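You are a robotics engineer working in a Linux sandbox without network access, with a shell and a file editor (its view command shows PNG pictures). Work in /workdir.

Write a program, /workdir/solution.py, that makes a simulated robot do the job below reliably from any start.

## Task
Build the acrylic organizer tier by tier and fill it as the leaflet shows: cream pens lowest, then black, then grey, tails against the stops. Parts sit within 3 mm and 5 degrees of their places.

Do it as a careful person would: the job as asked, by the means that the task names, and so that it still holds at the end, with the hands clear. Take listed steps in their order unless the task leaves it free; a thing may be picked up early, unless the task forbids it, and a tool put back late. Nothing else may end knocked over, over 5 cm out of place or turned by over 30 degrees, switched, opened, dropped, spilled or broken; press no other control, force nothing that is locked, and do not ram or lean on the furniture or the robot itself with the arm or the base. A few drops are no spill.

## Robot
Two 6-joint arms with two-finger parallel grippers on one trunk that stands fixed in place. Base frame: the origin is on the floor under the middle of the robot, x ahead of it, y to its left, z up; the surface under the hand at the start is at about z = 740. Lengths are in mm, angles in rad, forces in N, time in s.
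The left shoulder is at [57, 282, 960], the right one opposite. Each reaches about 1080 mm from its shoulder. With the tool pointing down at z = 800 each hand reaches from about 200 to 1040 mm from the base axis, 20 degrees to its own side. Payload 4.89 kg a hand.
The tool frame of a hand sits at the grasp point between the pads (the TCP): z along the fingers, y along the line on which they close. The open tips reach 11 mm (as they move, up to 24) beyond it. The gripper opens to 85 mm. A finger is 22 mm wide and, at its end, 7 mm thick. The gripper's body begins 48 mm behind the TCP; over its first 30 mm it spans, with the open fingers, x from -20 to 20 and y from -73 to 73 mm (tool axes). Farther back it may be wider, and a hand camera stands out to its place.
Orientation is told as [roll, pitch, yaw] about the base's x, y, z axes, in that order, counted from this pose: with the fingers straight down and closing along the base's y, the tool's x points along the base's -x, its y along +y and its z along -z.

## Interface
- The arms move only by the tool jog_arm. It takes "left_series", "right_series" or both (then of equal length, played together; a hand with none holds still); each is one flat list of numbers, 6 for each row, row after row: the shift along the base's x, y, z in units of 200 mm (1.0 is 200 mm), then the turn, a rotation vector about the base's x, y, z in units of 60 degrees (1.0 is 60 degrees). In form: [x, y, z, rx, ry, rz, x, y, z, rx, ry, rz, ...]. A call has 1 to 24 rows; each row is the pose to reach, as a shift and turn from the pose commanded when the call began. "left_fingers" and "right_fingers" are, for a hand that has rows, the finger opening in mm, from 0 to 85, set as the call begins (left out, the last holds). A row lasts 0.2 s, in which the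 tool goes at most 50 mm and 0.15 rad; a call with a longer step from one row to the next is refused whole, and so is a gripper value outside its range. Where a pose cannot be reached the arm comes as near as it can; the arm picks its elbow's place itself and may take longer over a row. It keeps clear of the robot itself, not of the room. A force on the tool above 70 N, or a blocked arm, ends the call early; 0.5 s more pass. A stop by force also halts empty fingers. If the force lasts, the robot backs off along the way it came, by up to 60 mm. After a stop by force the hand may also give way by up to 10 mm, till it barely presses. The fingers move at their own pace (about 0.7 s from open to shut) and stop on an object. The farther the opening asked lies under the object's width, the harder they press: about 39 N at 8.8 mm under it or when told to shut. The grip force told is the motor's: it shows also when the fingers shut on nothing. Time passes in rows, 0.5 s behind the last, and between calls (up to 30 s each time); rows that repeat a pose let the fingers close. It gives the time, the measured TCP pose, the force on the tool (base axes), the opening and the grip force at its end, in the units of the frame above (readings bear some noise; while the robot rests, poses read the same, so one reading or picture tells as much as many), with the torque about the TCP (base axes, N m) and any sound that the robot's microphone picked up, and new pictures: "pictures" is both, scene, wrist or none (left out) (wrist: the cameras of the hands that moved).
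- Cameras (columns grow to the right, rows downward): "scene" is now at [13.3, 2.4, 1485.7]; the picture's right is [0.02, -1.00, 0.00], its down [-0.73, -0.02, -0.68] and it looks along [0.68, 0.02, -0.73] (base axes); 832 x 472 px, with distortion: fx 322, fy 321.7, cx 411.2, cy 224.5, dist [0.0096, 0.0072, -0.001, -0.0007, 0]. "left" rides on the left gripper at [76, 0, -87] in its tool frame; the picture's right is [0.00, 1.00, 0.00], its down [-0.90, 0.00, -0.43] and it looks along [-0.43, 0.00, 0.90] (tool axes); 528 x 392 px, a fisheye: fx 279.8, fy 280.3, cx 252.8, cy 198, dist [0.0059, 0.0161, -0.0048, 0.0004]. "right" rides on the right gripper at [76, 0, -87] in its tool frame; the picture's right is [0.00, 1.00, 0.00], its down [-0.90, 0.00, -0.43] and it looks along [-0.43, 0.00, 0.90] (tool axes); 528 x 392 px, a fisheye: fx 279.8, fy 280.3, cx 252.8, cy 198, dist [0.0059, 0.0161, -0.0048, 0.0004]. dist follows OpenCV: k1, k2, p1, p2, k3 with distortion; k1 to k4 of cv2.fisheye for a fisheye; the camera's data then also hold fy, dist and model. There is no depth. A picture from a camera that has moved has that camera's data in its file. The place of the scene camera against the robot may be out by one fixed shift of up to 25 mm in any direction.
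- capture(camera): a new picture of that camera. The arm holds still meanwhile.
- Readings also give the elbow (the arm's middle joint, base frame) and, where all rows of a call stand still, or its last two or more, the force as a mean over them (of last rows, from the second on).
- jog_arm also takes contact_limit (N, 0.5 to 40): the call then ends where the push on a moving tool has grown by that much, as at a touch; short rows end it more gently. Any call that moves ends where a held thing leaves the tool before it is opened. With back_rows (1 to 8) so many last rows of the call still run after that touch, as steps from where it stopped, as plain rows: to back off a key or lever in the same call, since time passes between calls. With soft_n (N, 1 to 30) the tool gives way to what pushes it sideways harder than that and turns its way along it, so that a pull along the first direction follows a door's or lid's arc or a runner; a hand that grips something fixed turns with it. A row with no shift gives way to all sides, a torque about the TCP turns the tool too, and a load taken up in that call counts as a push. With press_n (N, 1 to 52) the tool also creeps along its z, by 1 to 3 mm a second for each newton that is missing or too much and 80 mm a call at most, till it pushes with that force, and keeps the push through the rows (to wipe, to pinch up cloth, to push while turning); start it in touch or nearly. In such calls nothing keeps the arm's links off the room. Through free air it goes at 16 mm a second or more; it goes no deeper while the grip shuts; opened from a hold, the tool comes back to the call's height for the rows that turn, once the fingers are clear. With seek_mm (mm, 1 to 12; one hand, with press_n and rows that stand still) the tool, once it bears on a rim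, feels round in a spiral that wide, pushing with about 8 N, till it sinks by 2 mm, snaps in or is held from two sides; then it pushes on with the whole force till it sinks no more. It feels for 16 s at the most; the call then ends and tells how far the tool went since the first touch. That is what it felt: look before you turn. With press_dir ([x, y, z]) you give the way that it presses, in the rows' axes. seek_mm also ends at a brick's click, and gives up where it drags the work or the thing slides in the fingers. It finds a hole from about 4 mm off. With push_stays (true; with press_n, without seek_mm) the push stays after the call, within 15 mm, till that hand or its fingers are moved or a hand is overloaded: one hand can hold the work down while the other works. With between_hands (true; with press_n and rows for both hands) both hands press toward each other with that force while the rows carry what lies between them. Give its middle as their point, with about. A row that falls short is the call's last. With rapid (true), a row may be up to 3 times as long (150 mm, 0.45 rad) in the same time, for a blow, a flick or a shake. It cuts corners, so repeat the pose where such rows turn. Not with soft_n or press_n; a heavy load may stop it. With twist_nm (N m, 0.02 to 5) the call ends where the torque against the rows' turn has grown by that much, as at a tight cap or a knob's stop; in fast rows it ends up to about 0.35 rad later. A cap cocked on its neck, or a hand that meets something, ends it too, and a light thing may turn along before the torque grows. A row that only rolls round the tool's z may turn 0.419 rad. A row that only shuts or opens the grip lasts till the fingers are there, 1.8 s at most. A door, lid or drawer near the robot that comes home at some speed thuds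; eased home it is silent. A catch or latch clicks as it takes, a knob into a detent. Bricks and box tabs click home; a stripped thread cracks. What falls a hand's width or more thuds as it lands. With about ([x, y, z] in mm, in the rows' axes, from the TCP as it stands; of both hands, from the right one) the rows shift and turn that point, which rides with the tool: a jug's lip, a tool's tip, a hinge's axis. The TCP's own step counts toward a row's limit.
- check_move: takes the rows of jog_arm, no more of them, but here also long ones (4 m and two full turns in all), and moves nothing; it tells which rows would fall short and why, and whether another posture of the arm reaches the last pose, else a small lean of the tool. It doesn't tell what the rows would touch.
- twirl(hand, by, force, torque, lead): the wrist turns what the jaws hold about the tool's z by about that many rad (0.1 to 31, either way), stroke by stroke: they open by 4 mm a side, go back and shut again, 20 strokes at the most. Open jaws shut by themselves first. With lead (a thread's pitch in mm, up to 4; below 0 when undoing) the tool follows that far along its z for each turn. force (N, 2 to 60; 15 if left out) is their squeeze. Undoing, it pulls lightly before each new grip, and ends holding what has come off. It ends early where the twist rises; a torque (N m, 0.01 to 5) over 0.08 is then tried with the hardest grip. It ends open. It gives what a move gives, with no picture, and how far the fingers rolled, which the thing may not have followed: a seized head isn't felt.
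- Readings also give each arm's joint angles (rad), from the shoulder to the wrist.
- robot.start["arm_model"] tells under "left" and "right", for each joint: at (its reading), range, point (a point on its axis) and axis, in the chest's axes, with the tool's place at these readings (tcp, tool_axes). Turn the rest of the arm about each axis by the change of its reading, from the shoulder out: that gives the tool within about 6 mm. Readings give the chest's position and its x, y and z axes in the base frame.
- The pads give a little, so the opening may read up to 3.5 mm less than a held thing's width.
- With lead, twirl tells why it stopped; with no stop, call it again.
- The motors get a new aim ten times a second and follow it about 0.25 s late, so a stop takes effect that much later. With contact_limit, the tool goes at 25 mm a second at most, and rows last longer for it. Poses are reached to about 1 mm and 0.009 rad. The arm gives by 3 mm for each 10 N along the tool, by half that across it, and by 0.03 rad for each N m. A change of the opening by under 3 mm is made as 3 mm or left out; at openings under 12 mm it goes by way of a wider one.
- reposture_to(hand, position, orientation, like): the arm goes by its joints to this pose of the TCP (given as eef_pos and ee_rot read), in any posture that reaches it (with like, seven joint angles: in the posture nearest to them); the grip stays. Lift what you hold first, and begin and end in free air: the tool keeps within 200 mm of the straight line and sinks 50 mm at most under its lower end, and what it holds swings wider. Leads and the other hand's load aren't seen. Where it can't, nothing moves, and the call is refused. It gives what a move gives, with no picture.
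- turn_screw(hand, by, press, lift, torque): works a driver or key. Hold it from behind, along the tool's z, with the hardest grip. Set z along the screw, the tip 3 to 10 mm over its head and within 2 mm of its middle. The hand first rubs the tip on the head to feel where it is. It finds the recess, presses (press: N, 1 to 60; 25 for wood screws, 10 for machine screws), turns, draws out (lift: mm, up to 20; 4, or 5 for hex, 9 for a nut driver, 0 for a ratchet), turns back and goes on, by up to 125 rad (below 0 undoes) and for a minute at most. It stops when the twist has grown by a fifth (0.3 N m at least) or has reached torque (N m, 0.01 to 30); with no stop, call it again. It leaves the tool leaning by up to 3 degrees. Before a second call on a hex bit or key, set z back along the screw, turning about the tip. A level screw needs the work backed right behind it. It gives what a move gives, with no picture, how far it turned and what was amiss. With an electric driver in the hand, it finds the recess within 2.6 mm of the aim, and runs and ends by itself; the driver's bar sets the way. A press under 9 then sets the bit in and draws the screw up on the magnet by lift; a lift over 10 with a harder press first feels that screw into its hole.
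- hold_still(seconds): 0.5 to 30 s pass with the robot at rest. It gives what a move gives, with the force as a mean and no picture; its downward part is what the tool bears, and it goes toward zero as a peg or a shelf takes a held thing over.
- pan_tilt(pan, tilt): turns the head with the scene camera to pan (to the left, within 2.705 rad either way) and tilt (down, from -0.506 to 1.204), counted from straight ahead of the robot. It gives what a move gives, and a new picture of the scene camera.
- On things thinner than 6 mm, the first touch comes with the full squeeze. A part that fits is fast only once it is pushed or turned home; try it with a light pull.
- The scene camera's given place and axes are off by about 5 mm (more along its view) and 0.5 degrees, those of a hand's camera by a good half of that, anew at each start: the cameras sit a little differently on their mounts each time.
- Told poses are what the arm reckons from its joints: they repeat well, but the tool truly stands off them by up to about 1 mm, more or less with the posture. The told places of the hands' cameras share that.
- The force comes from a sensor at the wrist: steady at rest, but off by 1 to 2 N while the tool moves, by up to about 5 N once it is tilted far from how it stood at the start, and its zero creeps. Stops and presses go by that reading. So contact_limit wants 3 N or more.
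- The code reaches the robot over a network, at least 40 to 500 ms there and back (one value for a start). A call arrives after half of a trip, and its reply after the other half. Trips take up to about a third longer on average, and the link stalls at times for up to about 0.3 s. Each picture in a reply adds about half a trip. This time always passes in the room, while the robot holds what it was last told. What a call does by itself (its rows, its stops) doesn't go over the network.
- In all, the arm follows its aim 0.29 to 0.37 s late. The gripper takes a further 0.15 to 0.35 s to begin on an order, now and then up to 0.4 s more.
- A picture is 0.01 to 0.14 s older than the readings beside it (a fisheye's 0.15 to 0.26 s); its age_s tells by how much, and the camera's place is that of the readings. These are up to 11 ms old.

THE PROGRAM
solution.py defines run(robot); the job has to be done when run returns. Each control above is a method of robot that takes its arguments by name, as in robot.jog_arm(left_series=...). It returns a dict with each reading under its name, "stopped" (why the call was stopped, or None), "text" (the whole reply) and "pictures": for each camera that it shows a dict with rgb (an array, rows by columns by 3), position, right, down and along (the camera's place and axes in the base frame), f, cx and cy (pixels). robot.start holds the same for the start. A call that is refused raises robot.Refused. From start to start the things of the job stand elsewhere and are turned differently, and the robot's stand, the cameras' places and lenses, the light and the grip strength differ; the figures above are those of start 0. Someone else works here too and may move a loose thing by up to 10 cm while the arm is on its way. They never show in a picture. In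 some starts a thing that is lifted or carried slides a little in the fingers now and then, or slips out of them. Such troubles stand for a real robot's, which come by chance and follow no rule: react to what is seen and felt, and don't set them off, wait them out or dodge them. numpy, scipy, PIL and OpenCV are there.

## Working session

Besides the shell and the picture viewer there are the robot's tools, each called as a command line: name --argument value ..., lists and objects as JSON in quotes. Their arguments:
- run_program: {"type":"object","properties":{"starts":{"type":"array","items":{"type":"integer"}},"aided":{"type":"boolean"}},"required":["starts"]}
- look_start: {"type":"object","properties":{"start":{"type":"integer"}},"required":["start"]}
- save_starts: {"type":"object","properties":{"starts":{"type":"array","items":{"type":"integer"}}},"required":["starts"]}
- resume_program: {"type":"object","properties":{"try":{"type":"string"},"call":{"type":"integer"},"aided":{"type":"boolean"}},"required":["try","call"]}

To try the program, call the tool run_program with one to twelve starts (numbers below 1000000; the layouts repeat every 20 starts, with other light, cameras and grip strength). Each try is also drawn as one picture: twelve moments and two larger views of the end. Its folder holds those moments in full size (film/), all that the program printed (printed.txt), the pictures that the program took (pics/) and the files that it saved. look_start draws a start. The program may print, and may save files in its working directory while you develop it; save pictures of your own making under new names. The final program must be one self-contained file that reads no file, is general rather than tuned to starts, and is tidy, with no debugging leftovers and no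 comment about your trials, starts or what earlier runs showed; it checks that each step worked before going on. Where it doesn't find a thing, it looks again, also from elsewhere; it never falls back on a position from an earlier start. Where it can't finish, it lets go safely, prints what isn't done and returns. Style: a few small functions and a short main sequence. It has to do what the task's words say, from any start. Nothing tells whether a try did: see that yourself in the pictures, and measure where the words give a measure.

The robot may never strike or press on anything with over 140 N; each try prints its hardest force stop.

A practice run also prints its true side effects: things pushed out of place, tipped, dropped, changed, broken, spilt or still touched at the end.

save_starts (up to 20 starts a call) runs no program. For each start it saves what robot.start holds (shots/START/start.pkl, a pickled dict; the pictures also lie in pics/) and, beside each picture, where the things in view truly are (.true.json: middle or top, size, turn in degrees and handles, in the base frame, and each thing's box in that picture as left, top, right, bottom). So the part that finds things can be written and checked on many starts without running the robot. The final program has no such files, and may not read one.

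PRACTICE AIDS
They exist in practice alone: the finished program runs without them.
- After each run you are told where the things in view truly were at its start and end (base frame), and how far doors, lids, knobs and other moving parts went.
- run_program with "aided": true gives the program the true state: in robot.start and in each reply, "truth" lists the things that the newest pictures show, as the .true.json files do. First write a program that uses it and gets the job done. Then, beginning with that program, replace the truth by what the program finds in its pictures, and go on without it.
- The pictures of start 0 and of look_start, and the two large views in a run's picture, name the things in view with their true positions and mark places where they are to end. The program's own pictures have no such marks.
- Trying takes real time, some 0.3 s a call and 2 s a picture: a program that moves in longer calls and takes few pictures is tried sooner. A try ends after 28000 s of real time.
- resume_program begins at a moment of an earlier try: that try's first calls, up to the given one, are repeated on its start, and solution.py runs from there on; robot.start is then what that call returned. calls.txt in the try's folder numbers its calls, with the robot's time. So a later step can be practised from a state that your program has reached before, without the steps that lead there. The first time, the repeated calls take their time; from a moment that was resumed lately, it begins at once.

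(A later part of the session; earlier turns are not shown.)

```bash
cd /workdir; ls; ls -d tries/* runs/* 2>/dev/null | tail -20; python3 summ.py 014 | cut -c1-150
```

```text
c1.py
c2.py
curves.pkl
d1.py
dbg.py
g1.py
g2.pkl
g2.py
geo.py
inhand.pkl
lib.py
mk.sh
mont.py
mot.py
o1.py
o10.py
o11.py
o12.py
o13.py
o14.py
o15.py
o16.py
o17.py
o18.py
o19.py
o2.py
o3.py
o4.py
o5.py
o6.py
o7.py
o8.py
o9.py
off.py
p1.py
p2.py
p3.py
p4.py
p5.py
p6.py
pc.pkl
pens.pkl
pics
proto.py
runs
rv.py
shots
smoke.py
solution.py
src
src_012
start0
summ.py
t1.py
t2.py
t3.py
v
runs/013_start2017
runs/013_start2019
runs/013_start2100
runs/013_start2218
runs/013_start2303
runs/013_start2408
runs/013_start2509
runs/013_start2612
runs/014_start3000
runs/014_start3001
runs/014_start3002
runs/014_start3003
runs/014_start3004
runs/014_start3005
runs/014_start3006
runs/014_start3007
runs/014_start3008
runs/014_start3009
runs/014_start3010
runs/014_start3011
== 014_start3000 installs 20 [' 1250 END real 1852']
   final off: []
== 014_start3001 installs 20 [' 1218 END real 1792']
    291 s9 slide pen px 0 true (0.8, 1.1, 2.3) tilt 81
   final off: []
== 014_start3002 installs 20 [' 1441 END real 1837']
    180 s4 seat 0.0 0.5 0.7 0.1 -0.1 -0.3 12.0 stops 7
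    258 s7 slide pen px 0 true (-0.6, 0.7, 2.7) tilt 80
   final off: []
== 014_start3003 installs 20 [' 1186 END real 1733']
   final off: []
== 014_start3004 installs 25 [' 1477 END real 2076']
    378 s11 slide riser px 0 true (0.5, -0.6, -4.0) tilt 0
    429 s13 !!!BASE MOVED 493 0.1
    429 s13 !!!SEAT FAILED 0.5 -0.7 28.0 0.2 -0.2 0.0 74.9 stops 0
    456 s13 !!!BASE MOVED 492 0.15
    456 s13 !!!SEAT FAILED -0.1 -0.6 27.9 0.1 0.2 0.1 74.9 stops 0
    483 s13 !!!BASE MOVED 492 0.16
    483 s13 !!!SEAT FAILED 0.0 -0.2 27.7 0.1 -0.0 0.0 74.9 stops 0
    510 s13 slide pen rest px 0 true (0.0, 0.1, -3.0) tilt 1
    510 s13 !!!BASE MOVED 492 0.16
    510 s13 !!!SEAT FAILED 0.2 -0.3 27.9 0.4 0.1 0.2 74.9 stops 0
    537 s13 !!!BASE MOVED 491 0.12
    537 s13 !!!SEAT FAILED 0.1 -1.0 27.7 -0.1 0.2 -0.2 74.9 stops 0
    594 s14 slide pen px 0 true (0.3, 0.0, 2.5) tilt 81
   final off: [('call', -40.1, -17.4, 120.0, -180.0, 82.0)]
== 014_start3005 installs 21 [' 1065 END real 1805']
     69 s1 slide pen px 0 true (0.2, 2.6, -0.4) tilt 81
    177 s5 slide riser px 0 true (0.1, -1.2, -5.1) tilt 1
    343 s11 slide riser px 0 true (0.2, -0.9, -12.8) tilt 1
    390 s13 STOP !!!stopped in row 5 (left hand): the held thing left the tool; the commanded pose is now the measured one
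    390 s13 !!!SEAT FAILED -155.3 337.1 -53.9 0.4 0.1 -82.1 64.4 stops 1
   final off: []
== 014_start3006 installs 20 [' 1257 END real 1885']
    209 s4 seat 0.2 0.3 0.1 -0.0 -0.1 -0.1 11.9 stops 7
    417 s11 seat -1.6 0.2 -0.3 0.1 -0.1 0.2 11.9 stops 2
    450 s12 seat -0.5 -1.0 -0.2 0.3 0.2 -0.6 11.9 stops 3
   final off: []
== 014_start3007 installs 20 [' 1154 END real 1816']
   final off: []
== 014_start3008 installs 20 [' 1158 END real 1839']
    122 s2 slide pen px 0 true (1.7, -0.1, 2.6) tilt 83
    179 s4 slide riser px 0 true (-0.1, -0.0, -5.9) tilt 0
    211 s5 seat 0.2 -0.4 -0.8 -0.2 -0.3 -0.1 11.9 stops 2
    265 s7 slide pen px 0 true (1.6, -0.4, 2.2) tilt 80
    615 s19 seat -0.1 -0.4 2.9 0.2 -0.3 0.4 11.9 stops 6
   final off: []
== 014_start3009 installs 20 [' 1125 END real 1817']
   final off: []
== 014_start3010 installs 14 ['  822 END real 1567']
    195 s5 seat -1.0 -0.2 0.3 -0.0 0.3 0.3 11.9 stops 5
    216 s6 STOP !!!stopped in row 12 (left hand): the held thing left the tool; the commanded pose is now the measured on
    216 s6 !!!SEAT FAILED 35.9 57.5 35.3 0.3 0.0 -20.5 24.4 stops 1
    378 s11 seat 0.6 -1.2 0.0 -0.0 0.0 0.2 11.9 stops 2
    418 s12 PRINT Stopped: no loose acrylic riser was found.
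   NOT DONE 8
   final off: [('rise', 153.3, 214.9, 10.0, 73.0, 90.0), ('call', -46.7, -314.7, 16.0, 85.0, 90.0), ('rest', 76.9, 150.7, 36.0, -14.0, 20.0)]
== 014_start3011 installs 21 [' 1447 END real 1907']
     34 s !!!REJECT 594.8 -103.2 744.0 -0.0 -0.0 88.8
     44 s !!!REJECT 594.7 -103.5 744.0 -0.0 0.0 88.9
    180 s4 seat 0.6 -0.6 0.7 0.0 -0.1 0.2 11.8 stops 2
    350 s10 slide pen px 0 true (0.1, -0.4, 2.2) tilt 83
    433 s12 seat -0.3 -0.1 -1.0 0.0 -0.2 0.5 11.8 stops 7
    507 s15 !!!REJECT 470.8 -161.7 756.0 -0.0 0.0 -90.0
    576 s17 slide pen px 0 true (0.6, -4.2, -2.0) tilt 83
    586 s17 !!!SITS NOT 17 pen -0.6 -3.5 0.4 0.9 -0.0 0.2 [0.8, 0.7]
   final off: []
```

```bash
cd /workdir; cat src/a_geometry.py src/b_parts.py src/c_vision.py
```

```text
"""Builds the three-tier acrylic pen organizer and fills it as the leaflet shows.

Poses are 4x4 matrices, lengths mm, angles degrees. The parts are found and measured
by fitting their edges to the pictures of the hand cameras.
"""
from dataclasses import dataclass

import cv2
import numpy as np
from numpy.linalg import inv, norm
from scipy.spatial.transform import Rotation


# ---------------------------------------------------------------- geometry

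def pose(x=0., y=0., z=0., yaw=0., pitch=0., roll=0.):
    T = np.eye(4)
    T[:3, :3] = Rotation.from_euler('xyz', [roll, pitch, yaw], degrees=True).as_matrix()
    T[:3, 3] = x, y, z
    return T


def from_vector(v):
    """The pose given by a shift and a rotation vector (rad)."""
    T = pose(*v[:3])
    T[:3, :3] = Rotation.from_rotvec(v[3:]).as_matrix()
    return T


def to_vector(T):
    return np.r_[T[:3, 3], Rotation.from_matrix(T[:3, :3]).as_rotvec()]


def apply(T, points):
    return points @ T[:3, :3].T + T[:3, 3]


def unit(v):
    return v / (norm(v, axis=-1, keepdims=True) + 1e-9)


def wrap(angle):
    return (angle + 180) % 360 - 180


def yaw_of(T):
    return np.degrees(np.arctan2(-T[0, 1], T[1, 1]))


def level(T):
    """T with its tilt taken out."""
    return pose(*T[:3, 3], yaw_of(T))


def raised(T, by):
    return pose(z=by) @ T


def at_height(T, z):
    return raised(T, z - T[2, 3])


def apart(A, B):
    """Distance and angle between two poses."""
    v = to_vector(inv(A) @ B)
    return norm(v[:3]), np.degrees(norm(v[3:]))


def grid(*axes):
    return np.stack(np.meshgrid(*axes, indexing='ij'), -1).reshape(-1, len(axes)).astype(float)


SAME, HALF_TURN, DOWN = pose(), pose(yaw=180), pose(pitch=180)
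X, Y, Z = np.eye(3)


# ---------------------------------------------------------------- the parts
# A part's origin is the middle of its underside (of a pen: of its axis); y points to
# the stop wall or the pen's tail. An edge sample holds its place, its direction, the
# normals of the two faces that meet there and, on the side of a rod, the rod's radius.

TABLE, BOARD, TIER, PLATE = 740, 18, 42, 4
NOTCHES, SIDES = (-39, -13, 13, 39), (-70, 70)


def line(a, b, n1=0 * X, n2=0 * X, radius=0):
    length = norm(b - a)
    steps = np.linspace(1.5, length - 1.5, max(2, int(length / 2.5))) if length > 4 else []
    return [np.r_[a + unit(b - a) * s, unit(b - a), n1, n2, radius] for s in steps]


def rod(a, b, radius, rim):
    """A cylinder whose ends are rounded off by rim."""
    axis = unit(b - a)
    around = [np.cos(t) * X + np.sin(t) * np.cross(axis, X) for t in np.radians(range(0, 360, 20))]
    ends = [np.r_[end + n * (radius - rim), np.cross(n, axis), n, out, 0]
            for end, out in ((a, -axis), (b, axis)) for n in around]
    return line(a, b, radius=radius) + line(a, b, radius=-radius) + ends


def prism(outline, y0, y1):
    """An outline in x and z, drawn out along y."""
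    a = np.array([(x, y0, z) for x, z in outline], float)
    b, depth = np.roll(a, -1, 0), (y1 - y0) * Y
    n = unit(np.cross(Y, b - a))
    return [sample for i in range(len(a)) for sample in line(a[i], b[i], n[i], -Y)
            + line(a[i] + depth, b[i] + depth, n[i], Y) + line(a[i], a[i] + depth, n[i], n[i - 1])]


def block(x, y0, y1, z0, z1):
    return prism([(-x, z0), (x, z0), (x, z1), (-x, z1)], y0, y1)


def comb(y0, y1, z, floor):
    notch = [(9.5, 8), (6.5, 5), (6.5, 0), (-6.5, 0), (-6.5, 5), (-9.5, 8)]
    teeth = [(x + dx, z + floor + dz) for x in NOTCHES[::-1] for dx, dz in notch]
    return prism([(-52, z), (52, z), (52, z + floor + 8), *teeth, (-52, z + floor + 8)], y0, y1)


def pins(x, z0, z1):
    return [s for y in (-36, 36) for s in rod(np.array([x, y, z0]), np.array([x, y, z1]), 3, .3)]


def deck(x, y, z):
    """Edges and boxes of a plate that bears the two combs and the stop wall."""
    plate = [sample for sample in block(x, -y, y, 0, z) if sample[2] > z - .1]
    edges = plate + comb(-46.1, -34.1, z, 15) + comb(22.9, 28.9, z, 5.9) + block(52, 50, 56, z, z + 21.9)
    return np.array(edges), [((-52, y0, z), (52, y1, z + h)) for y0, y1, h in ((-46, -34, 15), (23, 29, 6), (50, 56, 22))]


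def bar(height, extra=()):
    return np.array([*block(6, -52, 52, 0, height), *extra]), [((-6, -52, 0), (6, 52, height))]


@dataclass(eq=False)
class Shape:
    name: str
    edges: np.ndarray
    boxes: list = ()            # solid stuff, which hides what lies behind it
    top: tuple = ()             # half width, half length and height of the outline from above
    grasp: tuple = ()           # the TCP's x, y, z and yaw
    width: float = 12           # what the fingers close on

    @property
    def slim(self):
        return self.top[0] < 10


BASE = Shape('base', *deck(83.6, 62.9, 17.3), (83.6, 62.9, 17.3))
REST = Shape('pen rest', *deck(79, 56, 3.1), (79, 56, 3.1), (0, -8.6, 19.3, 0), 75)
RISER = Shape('riser', *bar(37.5, pins(0, 37.5, 49)), (6, 52, 37.5), (0, 0, 34, 90))
RAIL = Shape('rail', *bar(23.5), (6, 52, 23.5), (0, 0, 30, 90))
PEN = Shape('pen', np.array(rod(-68.8 * Y, 68.8 * Y, 5.9, .5)), [((-4, -69, -4), (4, 69, 4))],
            (6, 69, 0), (0, 8, 18, 90))


# ---------------------------------------------------------------- vision

def sample(image, uv):
    flat = uv.astype(np.float32).reshape(len(uv), -1, 2)
    return cv2.remap(image, flat, None, cv2.INTER_CUBIC).reshape(*uv.shape[:-1], -1)


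def gradients(image):
    smooth = cv2.GaussianBlur(image.astype(np.float32), (0, 0), .6)
    return [cv2.Scharr(smooth, -1, *d) / 32 for d in ((1, 0), (0, 1))]


def tip_reach(gap):
    """How far the finger tips stand beyond the TCP at this opening."""
    return np.sqrt(57.15 ** 2 - (gap / 2 - 5) ** 2) - 32.75


def hand_boxes(gap):
    """The fingers, their links and the gripper's body, in the tool frame."""
    inner, tip = gap / 2, tip_reach(gap)
    finger = [((-12, inner - 1, tip - 40), (12, inner + 11, tip + 1)),
              ((-15, inner + 1, tip - 55), (15, inner + 32, tip - 37)),
              ((-20, inner, -85), (20, max(66, inner + 32), tip - 55))]
    return [np.sort(np.multiply(box, (1, s, 1)), 0) for box in finger for s in (1, -1)] + [((-32, -38, -90), (32, 38, -64))]


def camera_pose(picture):
    return np.r_[np.column_stack([picture[k] for k in ('right', 'down', 'along', 'position')]), [[0, 0, 0, 1]]]


class View:
    """A picture of a hand's camera."""

    def __init__(self, picture, hand):
        self.picture, self.hand, self.told = picture, hand, camera_pose(picture)
        self.image = picture['rgb'].astype(np.float32)
        self.gx, self.gy = gradients(self.image)
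        self.grain = 1.5 + 1.5 * np.median(norm(self.gx, axis=2))
        self.tool = self.told @ inv(hand.bracket)
        self.free = np.pad(np.ones(np.subtract(self.image.shape[:2], 8), np.uint8), 4)
        for low, high in hand_boxes(hand.gap):
            corners = self.project(self.tool, grid(*np.linspace(low, high, 3).T))
            cv2.fillConvexPoly(self.free, cv2.convexHull(corners.astype(np.int32)), 0)

    @property
    def camera(self):
        return self.told @ self.hand.correction

    def pixels(self, q):
        """Where the fisheye shows points that are given in its own frame."""
        p, r = self.picture, norm(q[..., :2], axis=-1) + 1e-9
        angle = np.arctan2(r, q[..., 2])
        scale = angle * np.polyval([*p['dist'][::-1], 1], np.minimum(angle, 1.3) ** 2) / r
        return q[..., :2] * scale[..., None] * [p['f'], p['fy']] + [p['cx'], p['cy']]

    def project(self, T, points):
        return self.pixels(apply(inv(self.camera) @ T, points))

    def shows(self, uv):
        u, v = np.moveaxis(np.clip(uv, 0, np.subtract(self.free.shape[::-1], 1)).astype(int), -1, 0)
        return self.free[v, u] > 0

    def colours(self, T, points):
        """The colours at these points of a part; nan where the picture doesn't show them."""
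        uv = self.project(T, points)
        return np.where(self.shows(uv)[..., None], sample(self.image, uv).clip(1), np.nan)

    def outline(self, shape, T, hiding):
        """The edge points of a part that can be seen, their pixels and their normals there."""
        p, d, n1, n2, radius = np.split(shape.edges, [3, 6, 9, 12], 1)
        eye = self.camera[:3, 3]
        sight = unit(apply(inv(T), eye) - p)
        p = p + unit(np.cross(d, sight)) * radius
        uv = self.project(T, p)
        along = self.project(T, p + .5 * d) - uv
        seen = (np.maximum((sight * n1).sum(1), (sight * n2).sum(1)) > .1) | (radius[:, 0] != 0)
        seen &= self.shows(uv) & (norm(along, axis=1) > .1) & ~hidden(eye, apply(T, p), [(shape, T), *hiding])
        return p[seen], uv[seen], unit(along[seen])[:, ::-1] * [1, -1], abs(d[seen, 1]) > .99

    def contrast(self, uv, normal):
        """Squared colour gradient across and along lines with these normals."""
        gx, gy, nx, ny = sample(self.gx, uv), sample(self.gy, uv), normal[..., :1], normal[..., 1:]
        return ((gx * nx + gy * ny) ** 2).sum(-1), ((gy * nx - gx * ny) ** 2).sum(-1)

    def match(self, shape, T, span, hiding=()):
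        """For each edge point, the picture's edge within span pixels: place, normal and weight."""
        p, uv, normal, _ = self.outline(shape, T, hiding)
        if not len(p):
            return self, p, uv, normal, np.zeros(0)
        steps = np.arange(-span, span + .01, .25)
        across, along = self.contrast(uv[:, None] + steps[:, None] * normal[:, None], normal[:, None])
        left, middle, right = across[:, :-2], across[:, 1:-1], across[:, 2:]
        peak = (middle - along[:, 1:-1]).clip(0) * (middle > left) * (middle >= right)
        best = np.arange(len(p)), (peak ** .25 * np.exp(-.5 * (steps[1:-1] / span) ** 2)).argmax(1)
        fine = (left - right)[best] / np.minimum((left - 2 * middle + right)[best], -1e-6)
        shift = steps[best[1] + 1] + .125 * fine.clip(-1, 1)
        return self, p, uv + normal * shift[:, None], normal, peak[best] / (peak[best] + 2 * self.grain ** 2)

    def score(self, shape, T, hiding=()):
        """About 0 where the picture has none of the part's edges, toward 1 where it has all."""
        p, uv, normal, lengthwise = self.outline(shape, T, hiding)
        if len(p) < 12:
            return 0.
        across, along = self.contrast(uv, normal)
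        agree = (across - along) / (across + along + self.grain ** 2)
        return float(np.sqrt(np.prod([max(0, agree[k].sum() / (k.sum() + 2)) for k in (lengthwise, ~lengthwise)])))


def hidden(eye, points, parts):
    behind = np.zeros(len(points), bool)
    for shape, T in parts:
        origin = apply(inv(T), eye)
        ray = apply(inv(T), points) - origin + 1e-9
        for low, high in shape.boxes:
            a, b = (np.add(low, .4) - origin) / ray, (np.subtract(high, .4) - origin) / ray
            enter, leave = np.minimum(a, b).max(1), np.maximum(a, b).min(1)
            behind |= (enter < leave) & (enter < .99) & (leave > 0)
    return behind


def solve(matches, T, prior, spread, tolerance, calibrate=False):
    """Moves T (and, to calibrate, the camera on its mount) so that the matched edges meet."""
    hand, count = matches[0][0].hand, 12 if calibrate else 6
    stiffness = np.r_[spread[:3], np.radians(spread[3:]), 6, 6, 6, .015, .015, .015] ** -2.
    for _ in range(3):
        H = np.diag(stiffness)
        rhs = -stiffness * np.r_[to_vector(inv(prior) @ T), to_vector(hand.correction)]
        for view, p, uv, normal, weight in matches:
            C = inv(view.camera) @ T
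            q = apply(C, p)
            at = view.pixels(q)
            slope = np.stack([((view.pixels(q + e / 100) - at) * normal).sum(1) * 100 for e in (X, Y, Z)], 1)
            error, local = ((uv - at) * normal).sum(1), slope @ C[:3, :3]
            J = np.c_[local, np.cross(p, local), -slope, -np.cross(q, slope)]
            weight = weight / (1 + (error / tolerance) ** 2) ** 2
            H, rhs = H + (J.T * weight) @ J, rhs + J.T @ (weight * error)
        step = np.linalg.solve(H[:count, :count], rhs[:count])
        T = T @ from_vector(step[:6])
        if calibrate:
            hand.correction = hand.correction @ from_vector(step[6:])
    return T


FLAT = (9, 9, .05, .02, .02, 5)


def fit(views, shape, prior, spread=FLAT, hiding=(), spans=(5, 3, 2, 1.5)):
    """The pose near the prior that suits the views best; spread tells how far off the prior may be."""
    T = prior
    for span in spans:
        T = solve([view.match(shape, T, span, hiding) for view in views], T, prior, spread, max(.45, span / 3))
    return T


def hue(colours):
    """How pink or green the colours are: the trays are, the parts are not."""
    return abs(colours @ (1, -2, 1)) / (colours.sum(-1) + 60)


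def rectangles(view, shape, z, count):
    """Poses at which the view, laid flat, has an outline like the top of a part that stands at z."""
    half_x, half_y, top = shape.top
    height = view.camera[2, 3] - z - top
    step = max(1 if shape.slim else 2, height / 220)
    middle = view.camera[:2, 3] + view.camera[:2, 2] * height * .6
    axis = np.arange(-1.15 * height - 60, 1.15 * height + 60, step)
    uv = view.project(pose(*middle, z + top), grid(axis, axis, [0])).reshape(len(axis), len(axis), 2)
    flat = sample(view.image, uv).clip(0)
    gx, gy = gradients(flat)
    turn = ((gy + 1j * gx) ** 2).sum(2) / ((gx ** 2 + gy ** 2).sum(2) + view.grain ** 2)
    features = np.dstack([turn.real, turn.imag, np.minimum(hue(flat) / .08, 1)]) * view.shows(uv)[..., None]
    margin = int(np.hypot(half_x + 3, half_y + 3) / step) + 2
    features = np.pad(cv2.GaussianBlur(features.astype(np.float32), (0, 0), .7), ((margin, margin), (margin, margin), (0, 0)))
    along, across = np.arange(-half_y, half_y, .5), np.arange(-half_x, half_x, .25)
    sides, ends = grid((-half_x, half_x), along, [0]), grid(across, (-half_y, half_y), [0])
    inside, around = grid((-3, 0, 3), along, [0]), np.r_[sides + 3 * X * np.sign(sides), ends + 3 * Y * np.sign(ends)]
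    best, best_yaw = np.zeros((2, len(axis), len(axis)))
    for yaw in np.arange(0, 180, 2.5):
        template = np.zeros((2 * margin + 1, 2 * margin + 1, 3), np.float32)
        edge = np.array([np.cos(np.radians(2 * yaw)), np.sin(np.radians(2 * yaw)), 0]) / (len(sides) + len(ends))
        tinted = .5 * shape.slim * Z
        for points, weight in ((sides, edge), (ends, -edge), (inside, -tinted / len(inside)), (around, tinted / len(around))):
            i, j, _ = np.rint(apply(pose(yaw=yaw), points) / step + margin).astype(int).T
            np.add.at(template, (i, j), weight)
        response = cv2.matchTemplate(features, template, cv2.TM_CCORR)
        best, best_yaw = np.maximum(best, response), np.where(response > best, yaw, best_yaw)
    peaks = np.argwhere((best == cv2.dilate(best, np.ones((7, 7)))) & (best > .22))
    peaks = sorted(map(tuple, peaks), key=lambda k: -best[k])
    return [pose(*(middle + axis[list(k)]), z, best_yaw[k]) for k in peaks[:count]]


# Brightness of a pen's cap, its silver ring, its barrel and its second ring.
PEN_BANDS = {'cream': (45, 125, 195, 40), 'black': (45, 135, 45, 215), 'grey': (60, 115, 122, 220)}


def read_pen(view, T):
    """How much the bands at T are like a pen's that has its cap toward -y, and which pen it is, if any."""
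    y = np.arange(-66, 66, .5)
    facing = unit(apply(inv(T), view.camera[:3, 3]) * (1, 0, 1))
    rim = 6 * unit(facing + np.outer((-.6, -.3, 0, .3, .6), np.cross(Y, facing)))
    colours = np.percentile(view.colours(T, np.outer(y, Y)[:, None] + rim), 30, 1)
    light, rings = colours.mean(1), abs(y + 20) < 15
    if np.isnan(light[abs(y + 20) < 20]).any() or np.isnan(light).mean() > .3:
        return 0, None
    blur = 2.8 * norm(view.camera[:3, 3] - T[:3, 3]) / view.picture['f']
    bands = np.array([np.select([y < -25, y < -23, abs(y + 16) < .8], [cap, silver, ring], barrel)
                      for cap, silver, barrel, ring in PEN_BANDS.values()], np.float32)
    bands = cv2.GaussianBlur(bands, (0, 0), blur, sigmaY=.01)[:, rings]
    shifted = np.array([np.roll(light, shift)[rings] for shift in range(-8, 9)])
    likeness = (unit(shifted - shifted.mean(1, keepdims=True)) @ unit(bands - bands.mean(1, keepdims=True)).T).max(0)
    colour, cap = list(PEN_BANDS)[likeness.argmax()], np.median(colours[abs(y + 35) < 5], 0)
    brighter = np.median(light[abs(y + 6) < 5]) / cap.mean()
    tinted = np.nanmax(np.convolve(hue(colours), np.ones(20) / 20, 'valid'))
    is_pen = ({'cream': brighter > 1.9, 'black': brighter < 1.55, 'grey': brighter > 1.35}[colour]
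              and likeness.max() > (.75 if colour == 'black' else .86) and np.ptp(light[rings]) > 40
              and tinted < .065 and cap.mean() < 150 and np.ptp(cap) < .22 * (cap.max() + 30))
    return likeness.max(), colour if is_pen else None


def recognise(view, shape, finish, T):
    """T (of a pen: turned so that y points to the tail) if what is there has the part's colours, else None."""
    if shape is PEN:
        (_, colour), T = max(((read_pen(view, P), P) for P in (T, T @ HALF_TURN)), key=lambda r: r[0][0])
        return T if colour == finish else None
    half_x, half_y, top = shape.top
    along = np.linspace(-.9, .9, 15) * half_y
    face = view.colours(T, grid(np.linspace(-.6, .6, 5) * half_x, along, [top]))
    if np.isnan(face).mean() > .25:
        return None
    red, green, blue = face = np.nanmedian(face, 0)
    suits = green > 1.12 * blue and red > .97 * green if finish == 'wood' else red < 1.4 * blue
    if shape is RISER:
        suits &= all((view.colours(T, grid((-1.5, 0, 1.5), (y - 1.5, y, y + 1.5), (40, 44, 48))).mean(1)
                      < .75 * face.mean()).any() for y in (-36, 36))
    return T if suits and face.mean() > 95 else None


def sightings(view, shape, finish, z):
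    """The parts of this shape and finish that stand at about height z, the clearest first."""
    found, kept = [], []
    slopes = (0, -8, 8) if shape is PEN and z > TABLE + 25 else (0,)
    for guess in rectangles(view, shape, z, 60 if shape.slim else 10):
        for turn in [pose(roll=slope) for slope in slopes] if shape.slim else (SAME, HALF_TURN):
            T = recognise(view, shape, finish, fit([view], shape, guess @ turn, spans=(3, 2, 1.5)))
            if T is not None:
                found.append((view.score(shape, T), T))
    for clearness, T in sorted(found, key=lambda f: -f[0]):
        overlaps = any((abs(apply(inv(other), T[:3, 3]))[:2] < np.add(shape.top[:2], 5)).all() for other in kept)
        if clearness > .28 and not overlaps:
            kept.append(T)
    return kept


def clearest(view, shape, finish, z):
    """The clearest such part at any height near z, as a camera that is off on its mount needs it; or None."""
    found = [fit([view], shape, T, (9, 9, 9, 2, 2, 5))
             for rise in range(-12, 13, 6) for T in sightings(view, shape, finish, z + rise)[:1]]
    return max((T for T in found if view.score(shape, T) > .35), key=lambda T: view.score(shape, T), default=None)


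def triangulate(views, shape, T):
    """The pose of a part that the first view shows at T, its height and slope taken from all views."""
    ray = T[:3, 3] - views[0].camera[:3, 3]
    slopes = (0, -8, 8) if shape is PEN else (0,)
    starts = [pose(*ray * rise / ray[2]) @ level(T) @ pose(roll=slope) for rise in (0, -5, -10, 5, 11) for slope in slopes]
    spread = (9, 9, 6, 6, .01, 5) if shape is PEN else (9, 9, 6, 1, 1, 5)
    fits = [fit(views, shape, start, spread) for start in starts]
    return max(fits, key=lambda P: score(views, shape, P) - .006 * abs(P - T)[2, 3])


def score(views, shape, T, hiding=()):
    return np.mean([view.score(shape, T, hiding) for view in views])
```

```bash
cd /workdir; cat src/d_hand.py src/e_job.py
```

```text
# ---------------------------------------------------------------- the arms

class Hand:
    """One arm with its gripper and camera."""

    def __init__(self, robot, side):
        self.robot, self.side = robot, side
        self.shoulder = np.add(robot.start['arm_model'][side]['point'][0], robot.start['chest position'])
        self.home = pose(480, self.shoulder[1], 1000) @ DOWN
        self.read(robot.start)
        self.aim = self.at
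        self.bracket = inv(self.at) @ camera_pose(robot.start['pictures'][side])
        self.correction, self.looks = SAME, 1

    def read(self, reply):
        roll, pitch, yaw = np.degrees(reply[f'{self.side}_ee_rot'])
        self.at = pose(*reply[f'{self.side}_eef_pos'], yaw, pitch, roll) @ DOWN
        self.gap = reply[f'{self.side}_finger_gap']

    def posture(self, T):
        """The arm's heading, the wrist's turn and the reach that is left, with the tool at T."""
        wrist = T[:3, 3] - 242 * T[:3, 2] - self.shoulder
        heading = np.arctan2(wrist[1], wrist[0]) + np.sign(self.shoulder[1]) * np.arcsin(134 / max(134, norm(wrist[:2])))
        across = np.cos(heading) * Y - np.sin(heading) * X
        link = wrist - across * (wrist @ across) - 100 * unit(np.cross(T[:3, 2], across))
        return np.degrees(heading), wrap(yaw_of(T) - np.degrees(heading)), 812 - norm(link)

    def ease(self, T):
        """How far the pose is from the arm's limits; below zero it is beyond them."""
        _, turn, reach = self.posture(T)
        return min(reach, 3 * (173 - abs(turn)))

    def reachable(self, T):
        """T, or a pose near it that is within the arm's limits."""
        while self.posture(T)[2] < 5:
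            T = pose(*5 * unit(self.shoulder[:2] - T[:2, 3])) @ T
        turn = self.posture(T)[1]
        return T @ pose(yaw=turn - np.clip(turn, -172, 172))

    def path(self, goal, step):
        """Poses on the straight way to the goal; the wrist turns the way that it has room for."""
        ends = []
        for T in (self.aim, goal):
            yaw = sum(self.posture(T)[:2])
            ends.append(np.r_[T[:3, 3], yaw, to_vector(pose(yaw=-yaw) @ T @ DOWN)[3:]])
        change = ends[1] - ends[0]
        count = int(max(norm(change[:3]) / step, (np.radians(abs(change[3])) + norm(change[4:])) / .135)) + 1
        return [pose(*v[:4]) @ from_vector(np.r_[0, 0, 0, v[4:]]) @ DOWN for v in np.linspace(*ends, count + 1)[1:]]

    def move(self, goal, step=35, fingers=None, wait=1, **options):
        """Goes straight to the goal; tells whether it got there."""
        path = self.path(goal, step) + [goal] * wait
        if fingers is not None:
            options[f'{self.side}_fingers'] = float(fingers)
        for first in range(0, len(path), 22):
            start, part = self.aim, path[first:first + 22]
            rows = [np.r_[(T - start)[:3, 3] / 200, to_vector(T @ inv(start))[3:] * 3 / np.pi] for T in part]
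            reply = self.robot.jog_arm(**{f'{self.side}_series': np.ravel(rows).tolist()}, **options)
            self.read(reply)
            if reply['stopped'] or 'out of reach' in reply['text']:
                self.aim = self.at
                return False
            self.aim = part[-1]
        return True

    def grip(self, gap):
        self.move(self.aim, fingers=gap, wait=0)

    def park(self):
        for T in (at_height(self.aim, max(self.aim[2, 3], self.home[2, 3])), self.home):
            if max(apart(self.aim, T)) > 3:
                self.move(self.reachable(T))

    def look(self):
        picture = self.robot.capture(camera=self.side)['pictures'][self.side]
        self.looks += 1
        self.bracket = self.bracket @ from_vector(to_vector(inv(self.at @ self.bracket) @ camera_pose(picture)) / self.looks)
        view = View(picture, self)
        self.aim = self.aim @ from_vector(to_vector(inv(self.aim) @ view.tool) / 2)
        return view


# ---------------------------------------------------------------- the job

class Unfinished(Exception):
    """The job can't go on."""


@dataclass(eq=False)
class Step:
    """A part as the leaflet has it: its place on the base, and the pins that it goes onto."""
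    shape: Shape
    finish: str
    place: np.ndarray
    pins: Shape = None


def leaflet():
    def onto(sides, z0, z1):
        return Shape('pins', np.array([edge for x in sides for edge in pins(x, z0, z1)]))

    steps = []
    for tier, colour in enumerate(('cream', 'black', 'grey')):
        z = BOARD + tier * TIER
        steps += [Step(PEN, colour, pose(x, 29, z + 5.15, roll=-8.2) @ pose(0, -50.8, 6)) for x in NOTCHES]
        side = (RISER, 'acrylic') if tier < 2 else (RAIL, 'wood')
        steps += [Step(*side, pose(x, 0, z), onto([x], z - .7, z + (7 if tier else 10))) for x in SIDES]
        if tier < 2:
            steps.append(Step(REST, 'acrylic', pose(z=z + TIER - PLATE), onto(SIDES, z + 37.5, z + 49)))
    return steps


def grasps(shape, T):
    """The two poses in which a hand takes the part at T from above, the finger tips off the table."""
    x, y, z, yaw = shape.grasp
    at = apply(T, np.array([x, y, 0])) + z * Z
    at[2] = max(at[2], TABLE + 1.5 + tip_reach(shape.width))
    return [pose(*at, yaw_of(T) + yaw + turn) @ DOWN for turn in (0, 180)]


def room(shape, grasp, points):
    """How far the hand, on its way down to this grasp, stays from the points."""
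    q = apply(inv(grasp), points)
    boxes = [*hand_boxes(shape.width + PLAY), ((-42, -42, -300), (42, 42, -64)), ((40, -28, -130), (108, 28, -62))]
    outside = [np.maximum(np.subtract(low, q) * (1, 1, 0), q - high).clip(0) for low, high in boxes]
    return norm(outside, axis=2).min()


@dataclass
class Load:
    """A part in the hand: where it lay, and its pose in the tool frame."""
    shape: Shape
    origin: np.ndarray
    held: np.ndarray


SPACE = (-300, -520), (205, 520)    # to work in, from the base; behind it stands the leaflet, beside it a wall
PLAY = 8                        # how much wider than a part the fingers open
IN_PADS = (1, 0, 1, 0, 1, 0)    # the ways in which a part can sit differently between the pads
STATIONS = grid((540, 680, 430), range(-400, 401, 200))
PROBES = [(r * np.cos(a), r * np.sin(a)) for r, count in ((0, 1), (1.1, 6), (2.2, 11))
          for a in np.linspace(0, 2 * np.pi, count, endpoint=False)]


class Job:
    def __init__(self, robot):
        self.hands = Hand(robot, 'left'), Hand(robot, 'right')
        self.steps, self.built = leaflet(), [Step(BASE, 'wood', SAME)]
        self.hand, self.load, self.base, self.space, self.views = None, None, None, None, []
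        self.last_seen, self.astray = {}, False

    # ---- what is built so far

    def left_to_do(self):
        return [step for step in self.steps if step not in self.built]

    def top_tier(self):
        """The highest deck and the parts that stand on it."""
        return self.built[max(i for i, step in enumerate(self.built) if step.shape in (BASE, REST)):]

    def standing(self, steps, but=None):
        return [(step.shape, self.base @ step.place) for step in steps if step is not but]

    def points(self, steps):
        return np.vstack([apply(T, shape.edges[:, :3]) for shape, T in self.standing(steps)])

    def ceiling(self):
        """The height above which nothing is in the way."""
        return max(TABLE + 70, self.points(self.built)[:, 2].max() + 20 if self.base is not None else 0)

    def over_base(self, T, margin=0):
        return (abs(apply(inv(self.base), T[:3, 3])[:2]) < np.add(BASE.top[:2], margin)).all()

    def in_space(self, T):
        return (self.space[0] < T[:2, 3]).all() and (T[:2, 3] < self.space[1]).all()

    def masks(self, view, shape, T):
        """Whether the organizer stands before the part at T, or in its place."""
        sight, top = np.linspace(apply(T, shape.top[2] * Z), view.camera[:3, 3], 60), self.points(self.built)[:, 2].max()
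        return any(self.over_base(pose(*p), 10) for p in sight if p[2] < top + 10)

    def is_built_in(self, shape, T):
        return any(other is shape and abs(apply(inv(P), T[:3, 3])[0]) < 7 and abs(wrap(2 * (yaw_of(T) - yaw_of(P)))) < 12
                   for other, P in self.standing(self.top_tier()))

    def final_room(self, shape, T):
        """The room for taking the part at T once the organizer stands at its full height."""
        return room(shape, grasps(shape, T)[0], self.points(self.steps))

    # ---- getting about

    def use(self, hand):
        if hand is not self.hand:
            for other in self.hands:
                if other is not hand:
                    other.park()
            self.hand, self.views = hand, []

    def travel(self, goal, fingers=None):
        """Goes up till the fingers and their load clear everything, across, and down to the goal."""
        hand, z = self.hand, self.ceiling() + 25
        if self.load:
            z = self.ceiling() + 6 + apply(self.load.held, self.load.shape.edges[:, :3])[:, 2].max()
        for T in (at_height(hand.aim, max(z, hand.aim[2, 3])), at_height(goal, max(z, goal[2, 3]))):
            if max(apart(hand.aim, T)) > 3 and max(apart(T, goal)) > 3 and not hand.move(hand.reachable(T), wait=0):
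                return False
        return hand.move(hand.reachable(goal), fingers=fingers)

    def look_down(self, T, yaw, aside, height):
        """A view of the place T from that height, the hand turned to yaw and shifted aside."""
        self.travel(pose(*T[:2, 3], max(T[2, 3] + height, self.ceiling() + 25), yaw) @ pose(10, aside) @ DOWN, 85)
        return self.hand.look()

    # ---- finding things

    def overviews(self, near):
        """Views of the table, from over this place first and then from farther and farther off."""
        others = sorted(STATIONS, key=lambda station: norm(station - near))
        for x, y, z in [(near[0] - 60, near[1], 1000), *((x, y, 1070) for x, y in others)]:
            goal = pose(x, y, z) @ DOWN
            self.use(max(self.hands, key=lambda hand: hand.ease(goal) + 150 * (hand is self.hand)))
            self.travel(goal, 85)
            yield self.hand.look()

    def loose_parts(self, view, step):
        """The parts for this step that the view shows, clear and cramped ones first.

        If one has gone astray, it may also lie on the organizer.
        """
        shape, low = step.shape, TABLE + (16 if step.shape is PEN else 4)
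        found = [T for T in sightings(view, shape, step.finish, low) if not self.masks(view, shape, T) and self.in_space(T)]
        best = max((view.score(shape, T) for T in found), default=0)
        found.sort(key=lambda T: self.final_room(shape, T) + 1000 * (view.score(shape, T) < .7 * best))
        high = sightings(view, shape, step.finish, (self.base @ step.place)[2, 3]) if self.astray else []
        return [T for T in high if self.over_base(T, 40) and not self.is_built_in(shape, T)] + found

    def free_spot(self, view, shape, T):
        """The nearest place to the left or right of T where the view shows bare table, well off the organizer."""
        around_base = grid((-100, 100), range(-70, 71, 10), [0]), grid(range(-90, 91, 10), (-80, 80), [0])
        table = np.nanmedian(view.colours(self.base, np.vstack(around_base)), 0)
        patch = grid(*(np.arange(-half - 30, half + 31, 3) for half in shape.top[:2]), [0])
        for shift in sorted(grid((-100, -50, 0), range(-500, 501, 20)), key=norm):
            spot = at_height(pose(*shift) @ level(T), TABLE)
            bare = norm(unit(view.colours(spot, patch)) - unit(table), axis=1) < .08
            if bare.mean() > .99 and self.final_room(shape, spot) > 50 and self.in_space(spot) and self.hand.posture(raised(spot, 150) @ DOWN)[2] > 0:
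                return spot
        return None

    def find_base(self):
        """Finds the organizer by its highest deck."""
        deck = self.top_tier()[0]
        for view in self.overviews(np.array([600, 70]) if self.base is None else self.base[:2, 3]):
            T = clearest(view, deck.shape, deck.finish, TABLE + deck.place[2, 3])
            if T is not None:
                self.base = at_height(level(T), TABLE)
                if self.space is None:
                    self.space = (self.base[:2, 3] + SPACE).clip((300, -np.inf))
                return
        raise Unfinished('the base was not found')

    def calibrate(self, hand):
        """Finds how the hand's camera sits on its mount, from views of the bare base."""
        for _ in range(3):
            self.use(hand)
            hand.correction, heading = SAME, hand.posture(self.base @ DOWN)[0]
            views = [self.look_down(self.base, heading + turn, aside, height)
                     for turn, aside, height in ((-110, 0, 130), (0, -30, 170), (0, 25, 90), (110, 0, 130))]
            seen = [clearest(view, BASE, 'wood', TABLE) for view in views]
            if all(T is not None for T in seen):
                matches = [view.match(BASE, T, 1.5) for view, T in zip(views, seen)]
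                scores = [view.score(BASE, T) for view, T in zip(views, seen)]
                T = prior = at_height(level(seen[0]), TABLE)
                for tolerance in (30, 8, 2, .7, .5, .45):
                    T = solve(matches, T, prior, FLAT, tolerance, calibrate=True)
                    if tolerance < 8:
                        matches = [view.match(BASE, T, 2) for view in views]
                if all(view.score(BASE, T) > .8 * alone for view, alone in zip(views, scores)):
                    self.base = T
                    return
            self.find_base()
        raise Unfinished(f'the {hand.side} camera could not be calibrated')

    def survey(self):
        """Measures the organizer from two sides."""
        hand, (deck, *parts) = self.hand, self.top_tier()
        for _ in range(3):
            self.use(hand)
            T = self.base @ deck.place
            self.views = [self.look_down(T, yaw_of(hand.aim), aside, 100) for aside in (-35, 35)]
            T = fit(self.views, deck.shape, T, FLAT, self.standing(parts), (7, 5, 3, 2, 1.5))
            self.base = T @ inv(deck.place)
            if min(view.score(deck.shape, T, self.standing(parts)) for view in self.views) > .25:
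                return
            self.find_base()
        raise Unfinished('the organizer could not be measured')

    def sits_right(self, step):
        """Whether the last survey shows this part in its place."""
        shape, place, others = step.shape, self.base @ step.place, self.standing(self.top_tier(), but=step)
        starts = [pose(y=y) for y in (1, -3, -7)] if shape is PEN else [SAME]
        fits = [fit(self.views, shape, place @ start, (4, 4, 3, 2, .01 if shape is PEN else 2, 3), others) for start in starts]
        T = max(fits, key=lambda P: score(self.views, shape, P, others))
        x, y, z, *turn = to_vector(inv(place) @ T)
        readings = [recognise(view, shape, step.finish, T) for view in self.views]
        reversed_ = all(P is not None and P[:3, 1] @ T[:3, 1] < 0 for P in readings)
        return (score(self.views, shape, T, others) > (.25 if shape is PEN else .4) and not reversed_
                and abs(x) < 2.5 and -2.5 < y < 2.5 + 2 * (shape is PEN) and abs(z) < 3.5 and np.degrees(norm(turn)) < 3)

    # ---- handling things

    def choose(self, shape, T, goals, hands):
        """The hand, its pose at the part and the part's goal that leave the arm and the hand most room."""
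        def merit(option):
            hand, grasp, goal = option
            ease = min(hand.ease(raised(P, by)) for P in (grasp, goal @ inv(T) @ grasp) for by in (0, 40))
            own_side = hand.shoulder[1] * (T - self.base)[1, 3] > 0
            return 3 * min(ease, 8) + min(ease, 40) / 4 + min(room(shape, grasp, obstacles), 20) + 12 * own_side

        obstacles = self.points(self.built)
        return max(((hand, grasp, goal) for hand in hands for grasp in grasps(shape, T) for goal in goals), key=merit)

    def inspect(self, step, guess, goals):
        """Measures a part from close by, with the hand ending over it; None if it isn't there."""
        hand, shape = self.hand, step.shape
        yaw = yaw_of(self.choose(shape, guess, goals, [hand])[1])
        first = self.look_down(guess, yaw, 40, 95 + shape.top[2])
        found = [T for T in sightings(first, shape, step.finish, guess[2, 3]) if not self.is_built_in(shape, T)
                 and self.over_base(T) <= (guess[2, 3] > TABLE + 17)]
        if not found:
            return None
        T = min(found, key=lambda P: apart(P, guess)[0])
        self.travel(raised(self.choose(shape, T, goals, [hand])[1], 55), shape.width + PLAY)
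        views = first, hand.look()
        T = recognise(views[1], shape, step.finish, triangulate(views, shape, T))
        if T is None or min(view.score(shape, T) for view in views) < .33:
            return None
        foot = T[2, 3] - TABLE - 6 * (shape is PEN)
        return T if -4 < foot < 10 or foot > 0 and (shape is PEN or self.over_base(T, 20)) else None

    def pick(self, shape, T, grasp):
        """Takes the part at T, if the fingers get down to it and close on its width."""
        hand = self.hand
        if max(apart(hand.aim, raised(grasp, 55))) > 12:
            self.travel(raised(grasp, 55))
        hand.move(raised(grasp, 32), wait=0)
        hand.move(grasp, 5, contact_limit=6)
        if apart(hand.at, grasp)[0] < 3.5:
            hand.grip(0)
        if abs(hand.gap - shape.width) > 2.5:
            return self.let_go(shape)
        missed_by = from_vector(to_vector(inv(hand.look().tool) @ grasp) * IN_PADS)
        self.load = Load(shape, T, missed_by @ inv(grasp) @ T)
        hand.move(raised(hand.aim, 40), 10, wait=0)

    def holds(self):
        return self.load is not None and self.hand.gap > self.load.shape.width - 2.5

    def let_go(self, shape):
        hand, self.load = self.hand, None
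        hand.move(hand.aim, fingers=shape.width + PLAY - 1, wait=2)
        hand.move(hand.reachable(raised(hand.aim, 35)), 10, wait=0)

    def slide(self):
        """How far the load has slid down between the fingers."""
        view, load = self.hand.look(), self.load
        return max(np.arange(0, 20, .25), key=lambda z: view.score(load.shape, view.tool @ pose(z=z) @ load.held))

    def base_has_moved(self, view):
        """Whether the view shows the highest deck elsewhere than the last survey did."""
        deck, *parts = self.top_tier()
        T, hiding = self.base @ deck.place, [*self.standing(parts), (self.load.shape, view.tool @ self.load.held)]
        return view.score(deck.shape, fit([view], deck.shape, T, FLAT, hiding, (3, 2, 1.5)), hiding) < .15

    def seat(self, step, turn):
        """Brings the load to its place and feels it home; tells whether it got there."""
        hand, place = self.hand, step.place @ turn
        if not (self.holds() and self.travel(raised(self.base @ place @ inv(self.load.held), 28)) and self.holds()):
            return False
        if self.base_has_moved(hand.look()):
            return False
        return self.lay_in(place) if step.shape is PEN else self.push_on(step.pins, place)

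    def lay_in(self, place):
        """Lowers the pen into its notches short of the stop wall, and slides it up to the wall."""
        hand = self.hand
        short, home = (raised(self.base @ place @ pose(y=y) @ inv(self.load.held), .4) for y in (-2, .8))
        hand.move(raised(short, 26), 10)
        early = not hand.move(short, 2, contact_limit=5)
        if not self.holds() or hand.at[2, 3] > short[2, 3] + 7:
            return False
        return hand.move(raised(home, early * (hand.at[2, 3] + 1 - short[2, 3])), 1)

    def push_on(self, pins, place):
        """Lowers the load onto its pins; where it lands on them instead, it is tried a little aside."""
        hand = self.hand
        frame = fit(self.views, pins, self.base, (.8, .8, .05, .02, .02, .8), self.standing(self.top_tier()), (3, 2, 1.5))
        for x, y in PROBES:
            goal = frame @ pose(x, y) @ place @ inv(self.load.held)
            hand.move(at_height(goal, hand.aim[2, 3]), 10)
            if hand.move(raised(goal, -7), 2, contact_limit=5) or not self.holds():
                break
            short = hand.at[2, 3] - goal[2, 3]
            if short < 4 or short < 2 + self.slide():
                return True
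            hand.move(raised(hand.aim, 7), 10, wait=0)
        return False

    def set_down(self, T):
        """Lays the load down at T."""
        goal = T @ inv(self.load.held)
        if self.travel(raised(goal, 30)):
            self.hand.move(raised(goal, -.5), 3, contact_limit=5)
        self.let_go(self.load.shape)

    def take(self, step, guess, goals):
        """Tries to take the part that was seen at guess; gives the goal that suits its grasp."""
        self.use(self.choose(step.shape, guess, goals, self.hands)[0])
        if not self.views:
            self.survey()
        T = self.inspect(step, guess, goals)
        if T is None:
            return None
        _, grasp, goal = self.choose(step.shape, T, goals, [self.hand])
        self.last_seen[step.shape, step.finish] = T
        self.pick(step.shape, T, grasp)
        return goal

    def fetch(self, step, goals):
        """Looks for a part for the step till one is there for the taking; gives the goal that suits."""
        near = self.last_seen.get((step.shape, step.finish))
        for view in self.overviews((self.base if near is None else near)[:2, 3]):
            for guess in self.loose_parts(view, step)[:4]:
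                goal = self.take(step, guess, goals)
                if goal is not None:
                    return goal
        raise Unfinished(f'no loose {step.finish} {step.shape.name} was found')

    def install(self, step):
        """One try at a step; afterwards only those parts count as built that are seen in their places."""
        place = self.base @ step.place
        goal = self.fetch(step, [place, place @ HALF_TURN] if step.shape in (RISER, RAIL) else [place])
        if not self.load:
            return
        if self.seat(step, inv(place) @ goal):
            self.let_go(step.shape)
            self.built.append(step)
            self.astray = False
        elif self.holds():
            self.set_down(self.load.origin)
        else:
            self.load, self.astray, self.last_seen[step.shape, step.finish] = None, True, self.hand.at
        self.survey()
        for other in self.top_tier():
            if other.shape is not BASE and not self.sits_right(other):
                self.built.remove(other)
                self.astray, self.last_seen[other.shape, other.finish] = True, self.base @ other.place

    def make_room(self):
        """Moves rails that could not be reached beside the finished tiers out onto the bare table."""
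        step = self.steps[-1]
        for _ in range(3):
            view = next(self.overviews(self.base[:2, 3]))
            cramped = [T for T in self.loose_parts(view, step) if self.final_room(RAIL, T) < 15 and view.score(RAIL, T) > .45]
            if not cramped:
                return
            aside = cramped[0][:2, 3] + (0, 2 * (cramped[0] - self.base)[1, 3])
            spot = self.free_spot(next(self.overviews(aside)), RAIL, cramped[0])
            goal = None if spot is None else self.take(step, cramped[0], [spot, spot @ HALF_TURN])
            if self.load:
                self.set_down(goal)

    def build(self):
        for _ in range(2 * len(self.steps)):
            if self.left_to_do():
                self.install(self.left_to_do()[0])

    def finish(self):
        """Lays down what is still held, clears the hands and tells what isn't done."""
        if self.holds():
            self.set_down(self.load.origin)
        for hand in self.hands:
            hand.park()
        for step in self.left_to_do():
            print(f'Not done: {step.finish} {step.shape.name} at {step.place[:3, 3].round()} on the base.')


def run(robot):
    job = Job(robot)
    try:
        job.find_base()
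        for hand in job.hands:
            job.calibrate(hand)
        job.make_room()
        job.build()
    except (Unfinished, robot.Refused) as reason:
        print(f'Stopped: {reason}.')
    job.finish()
```

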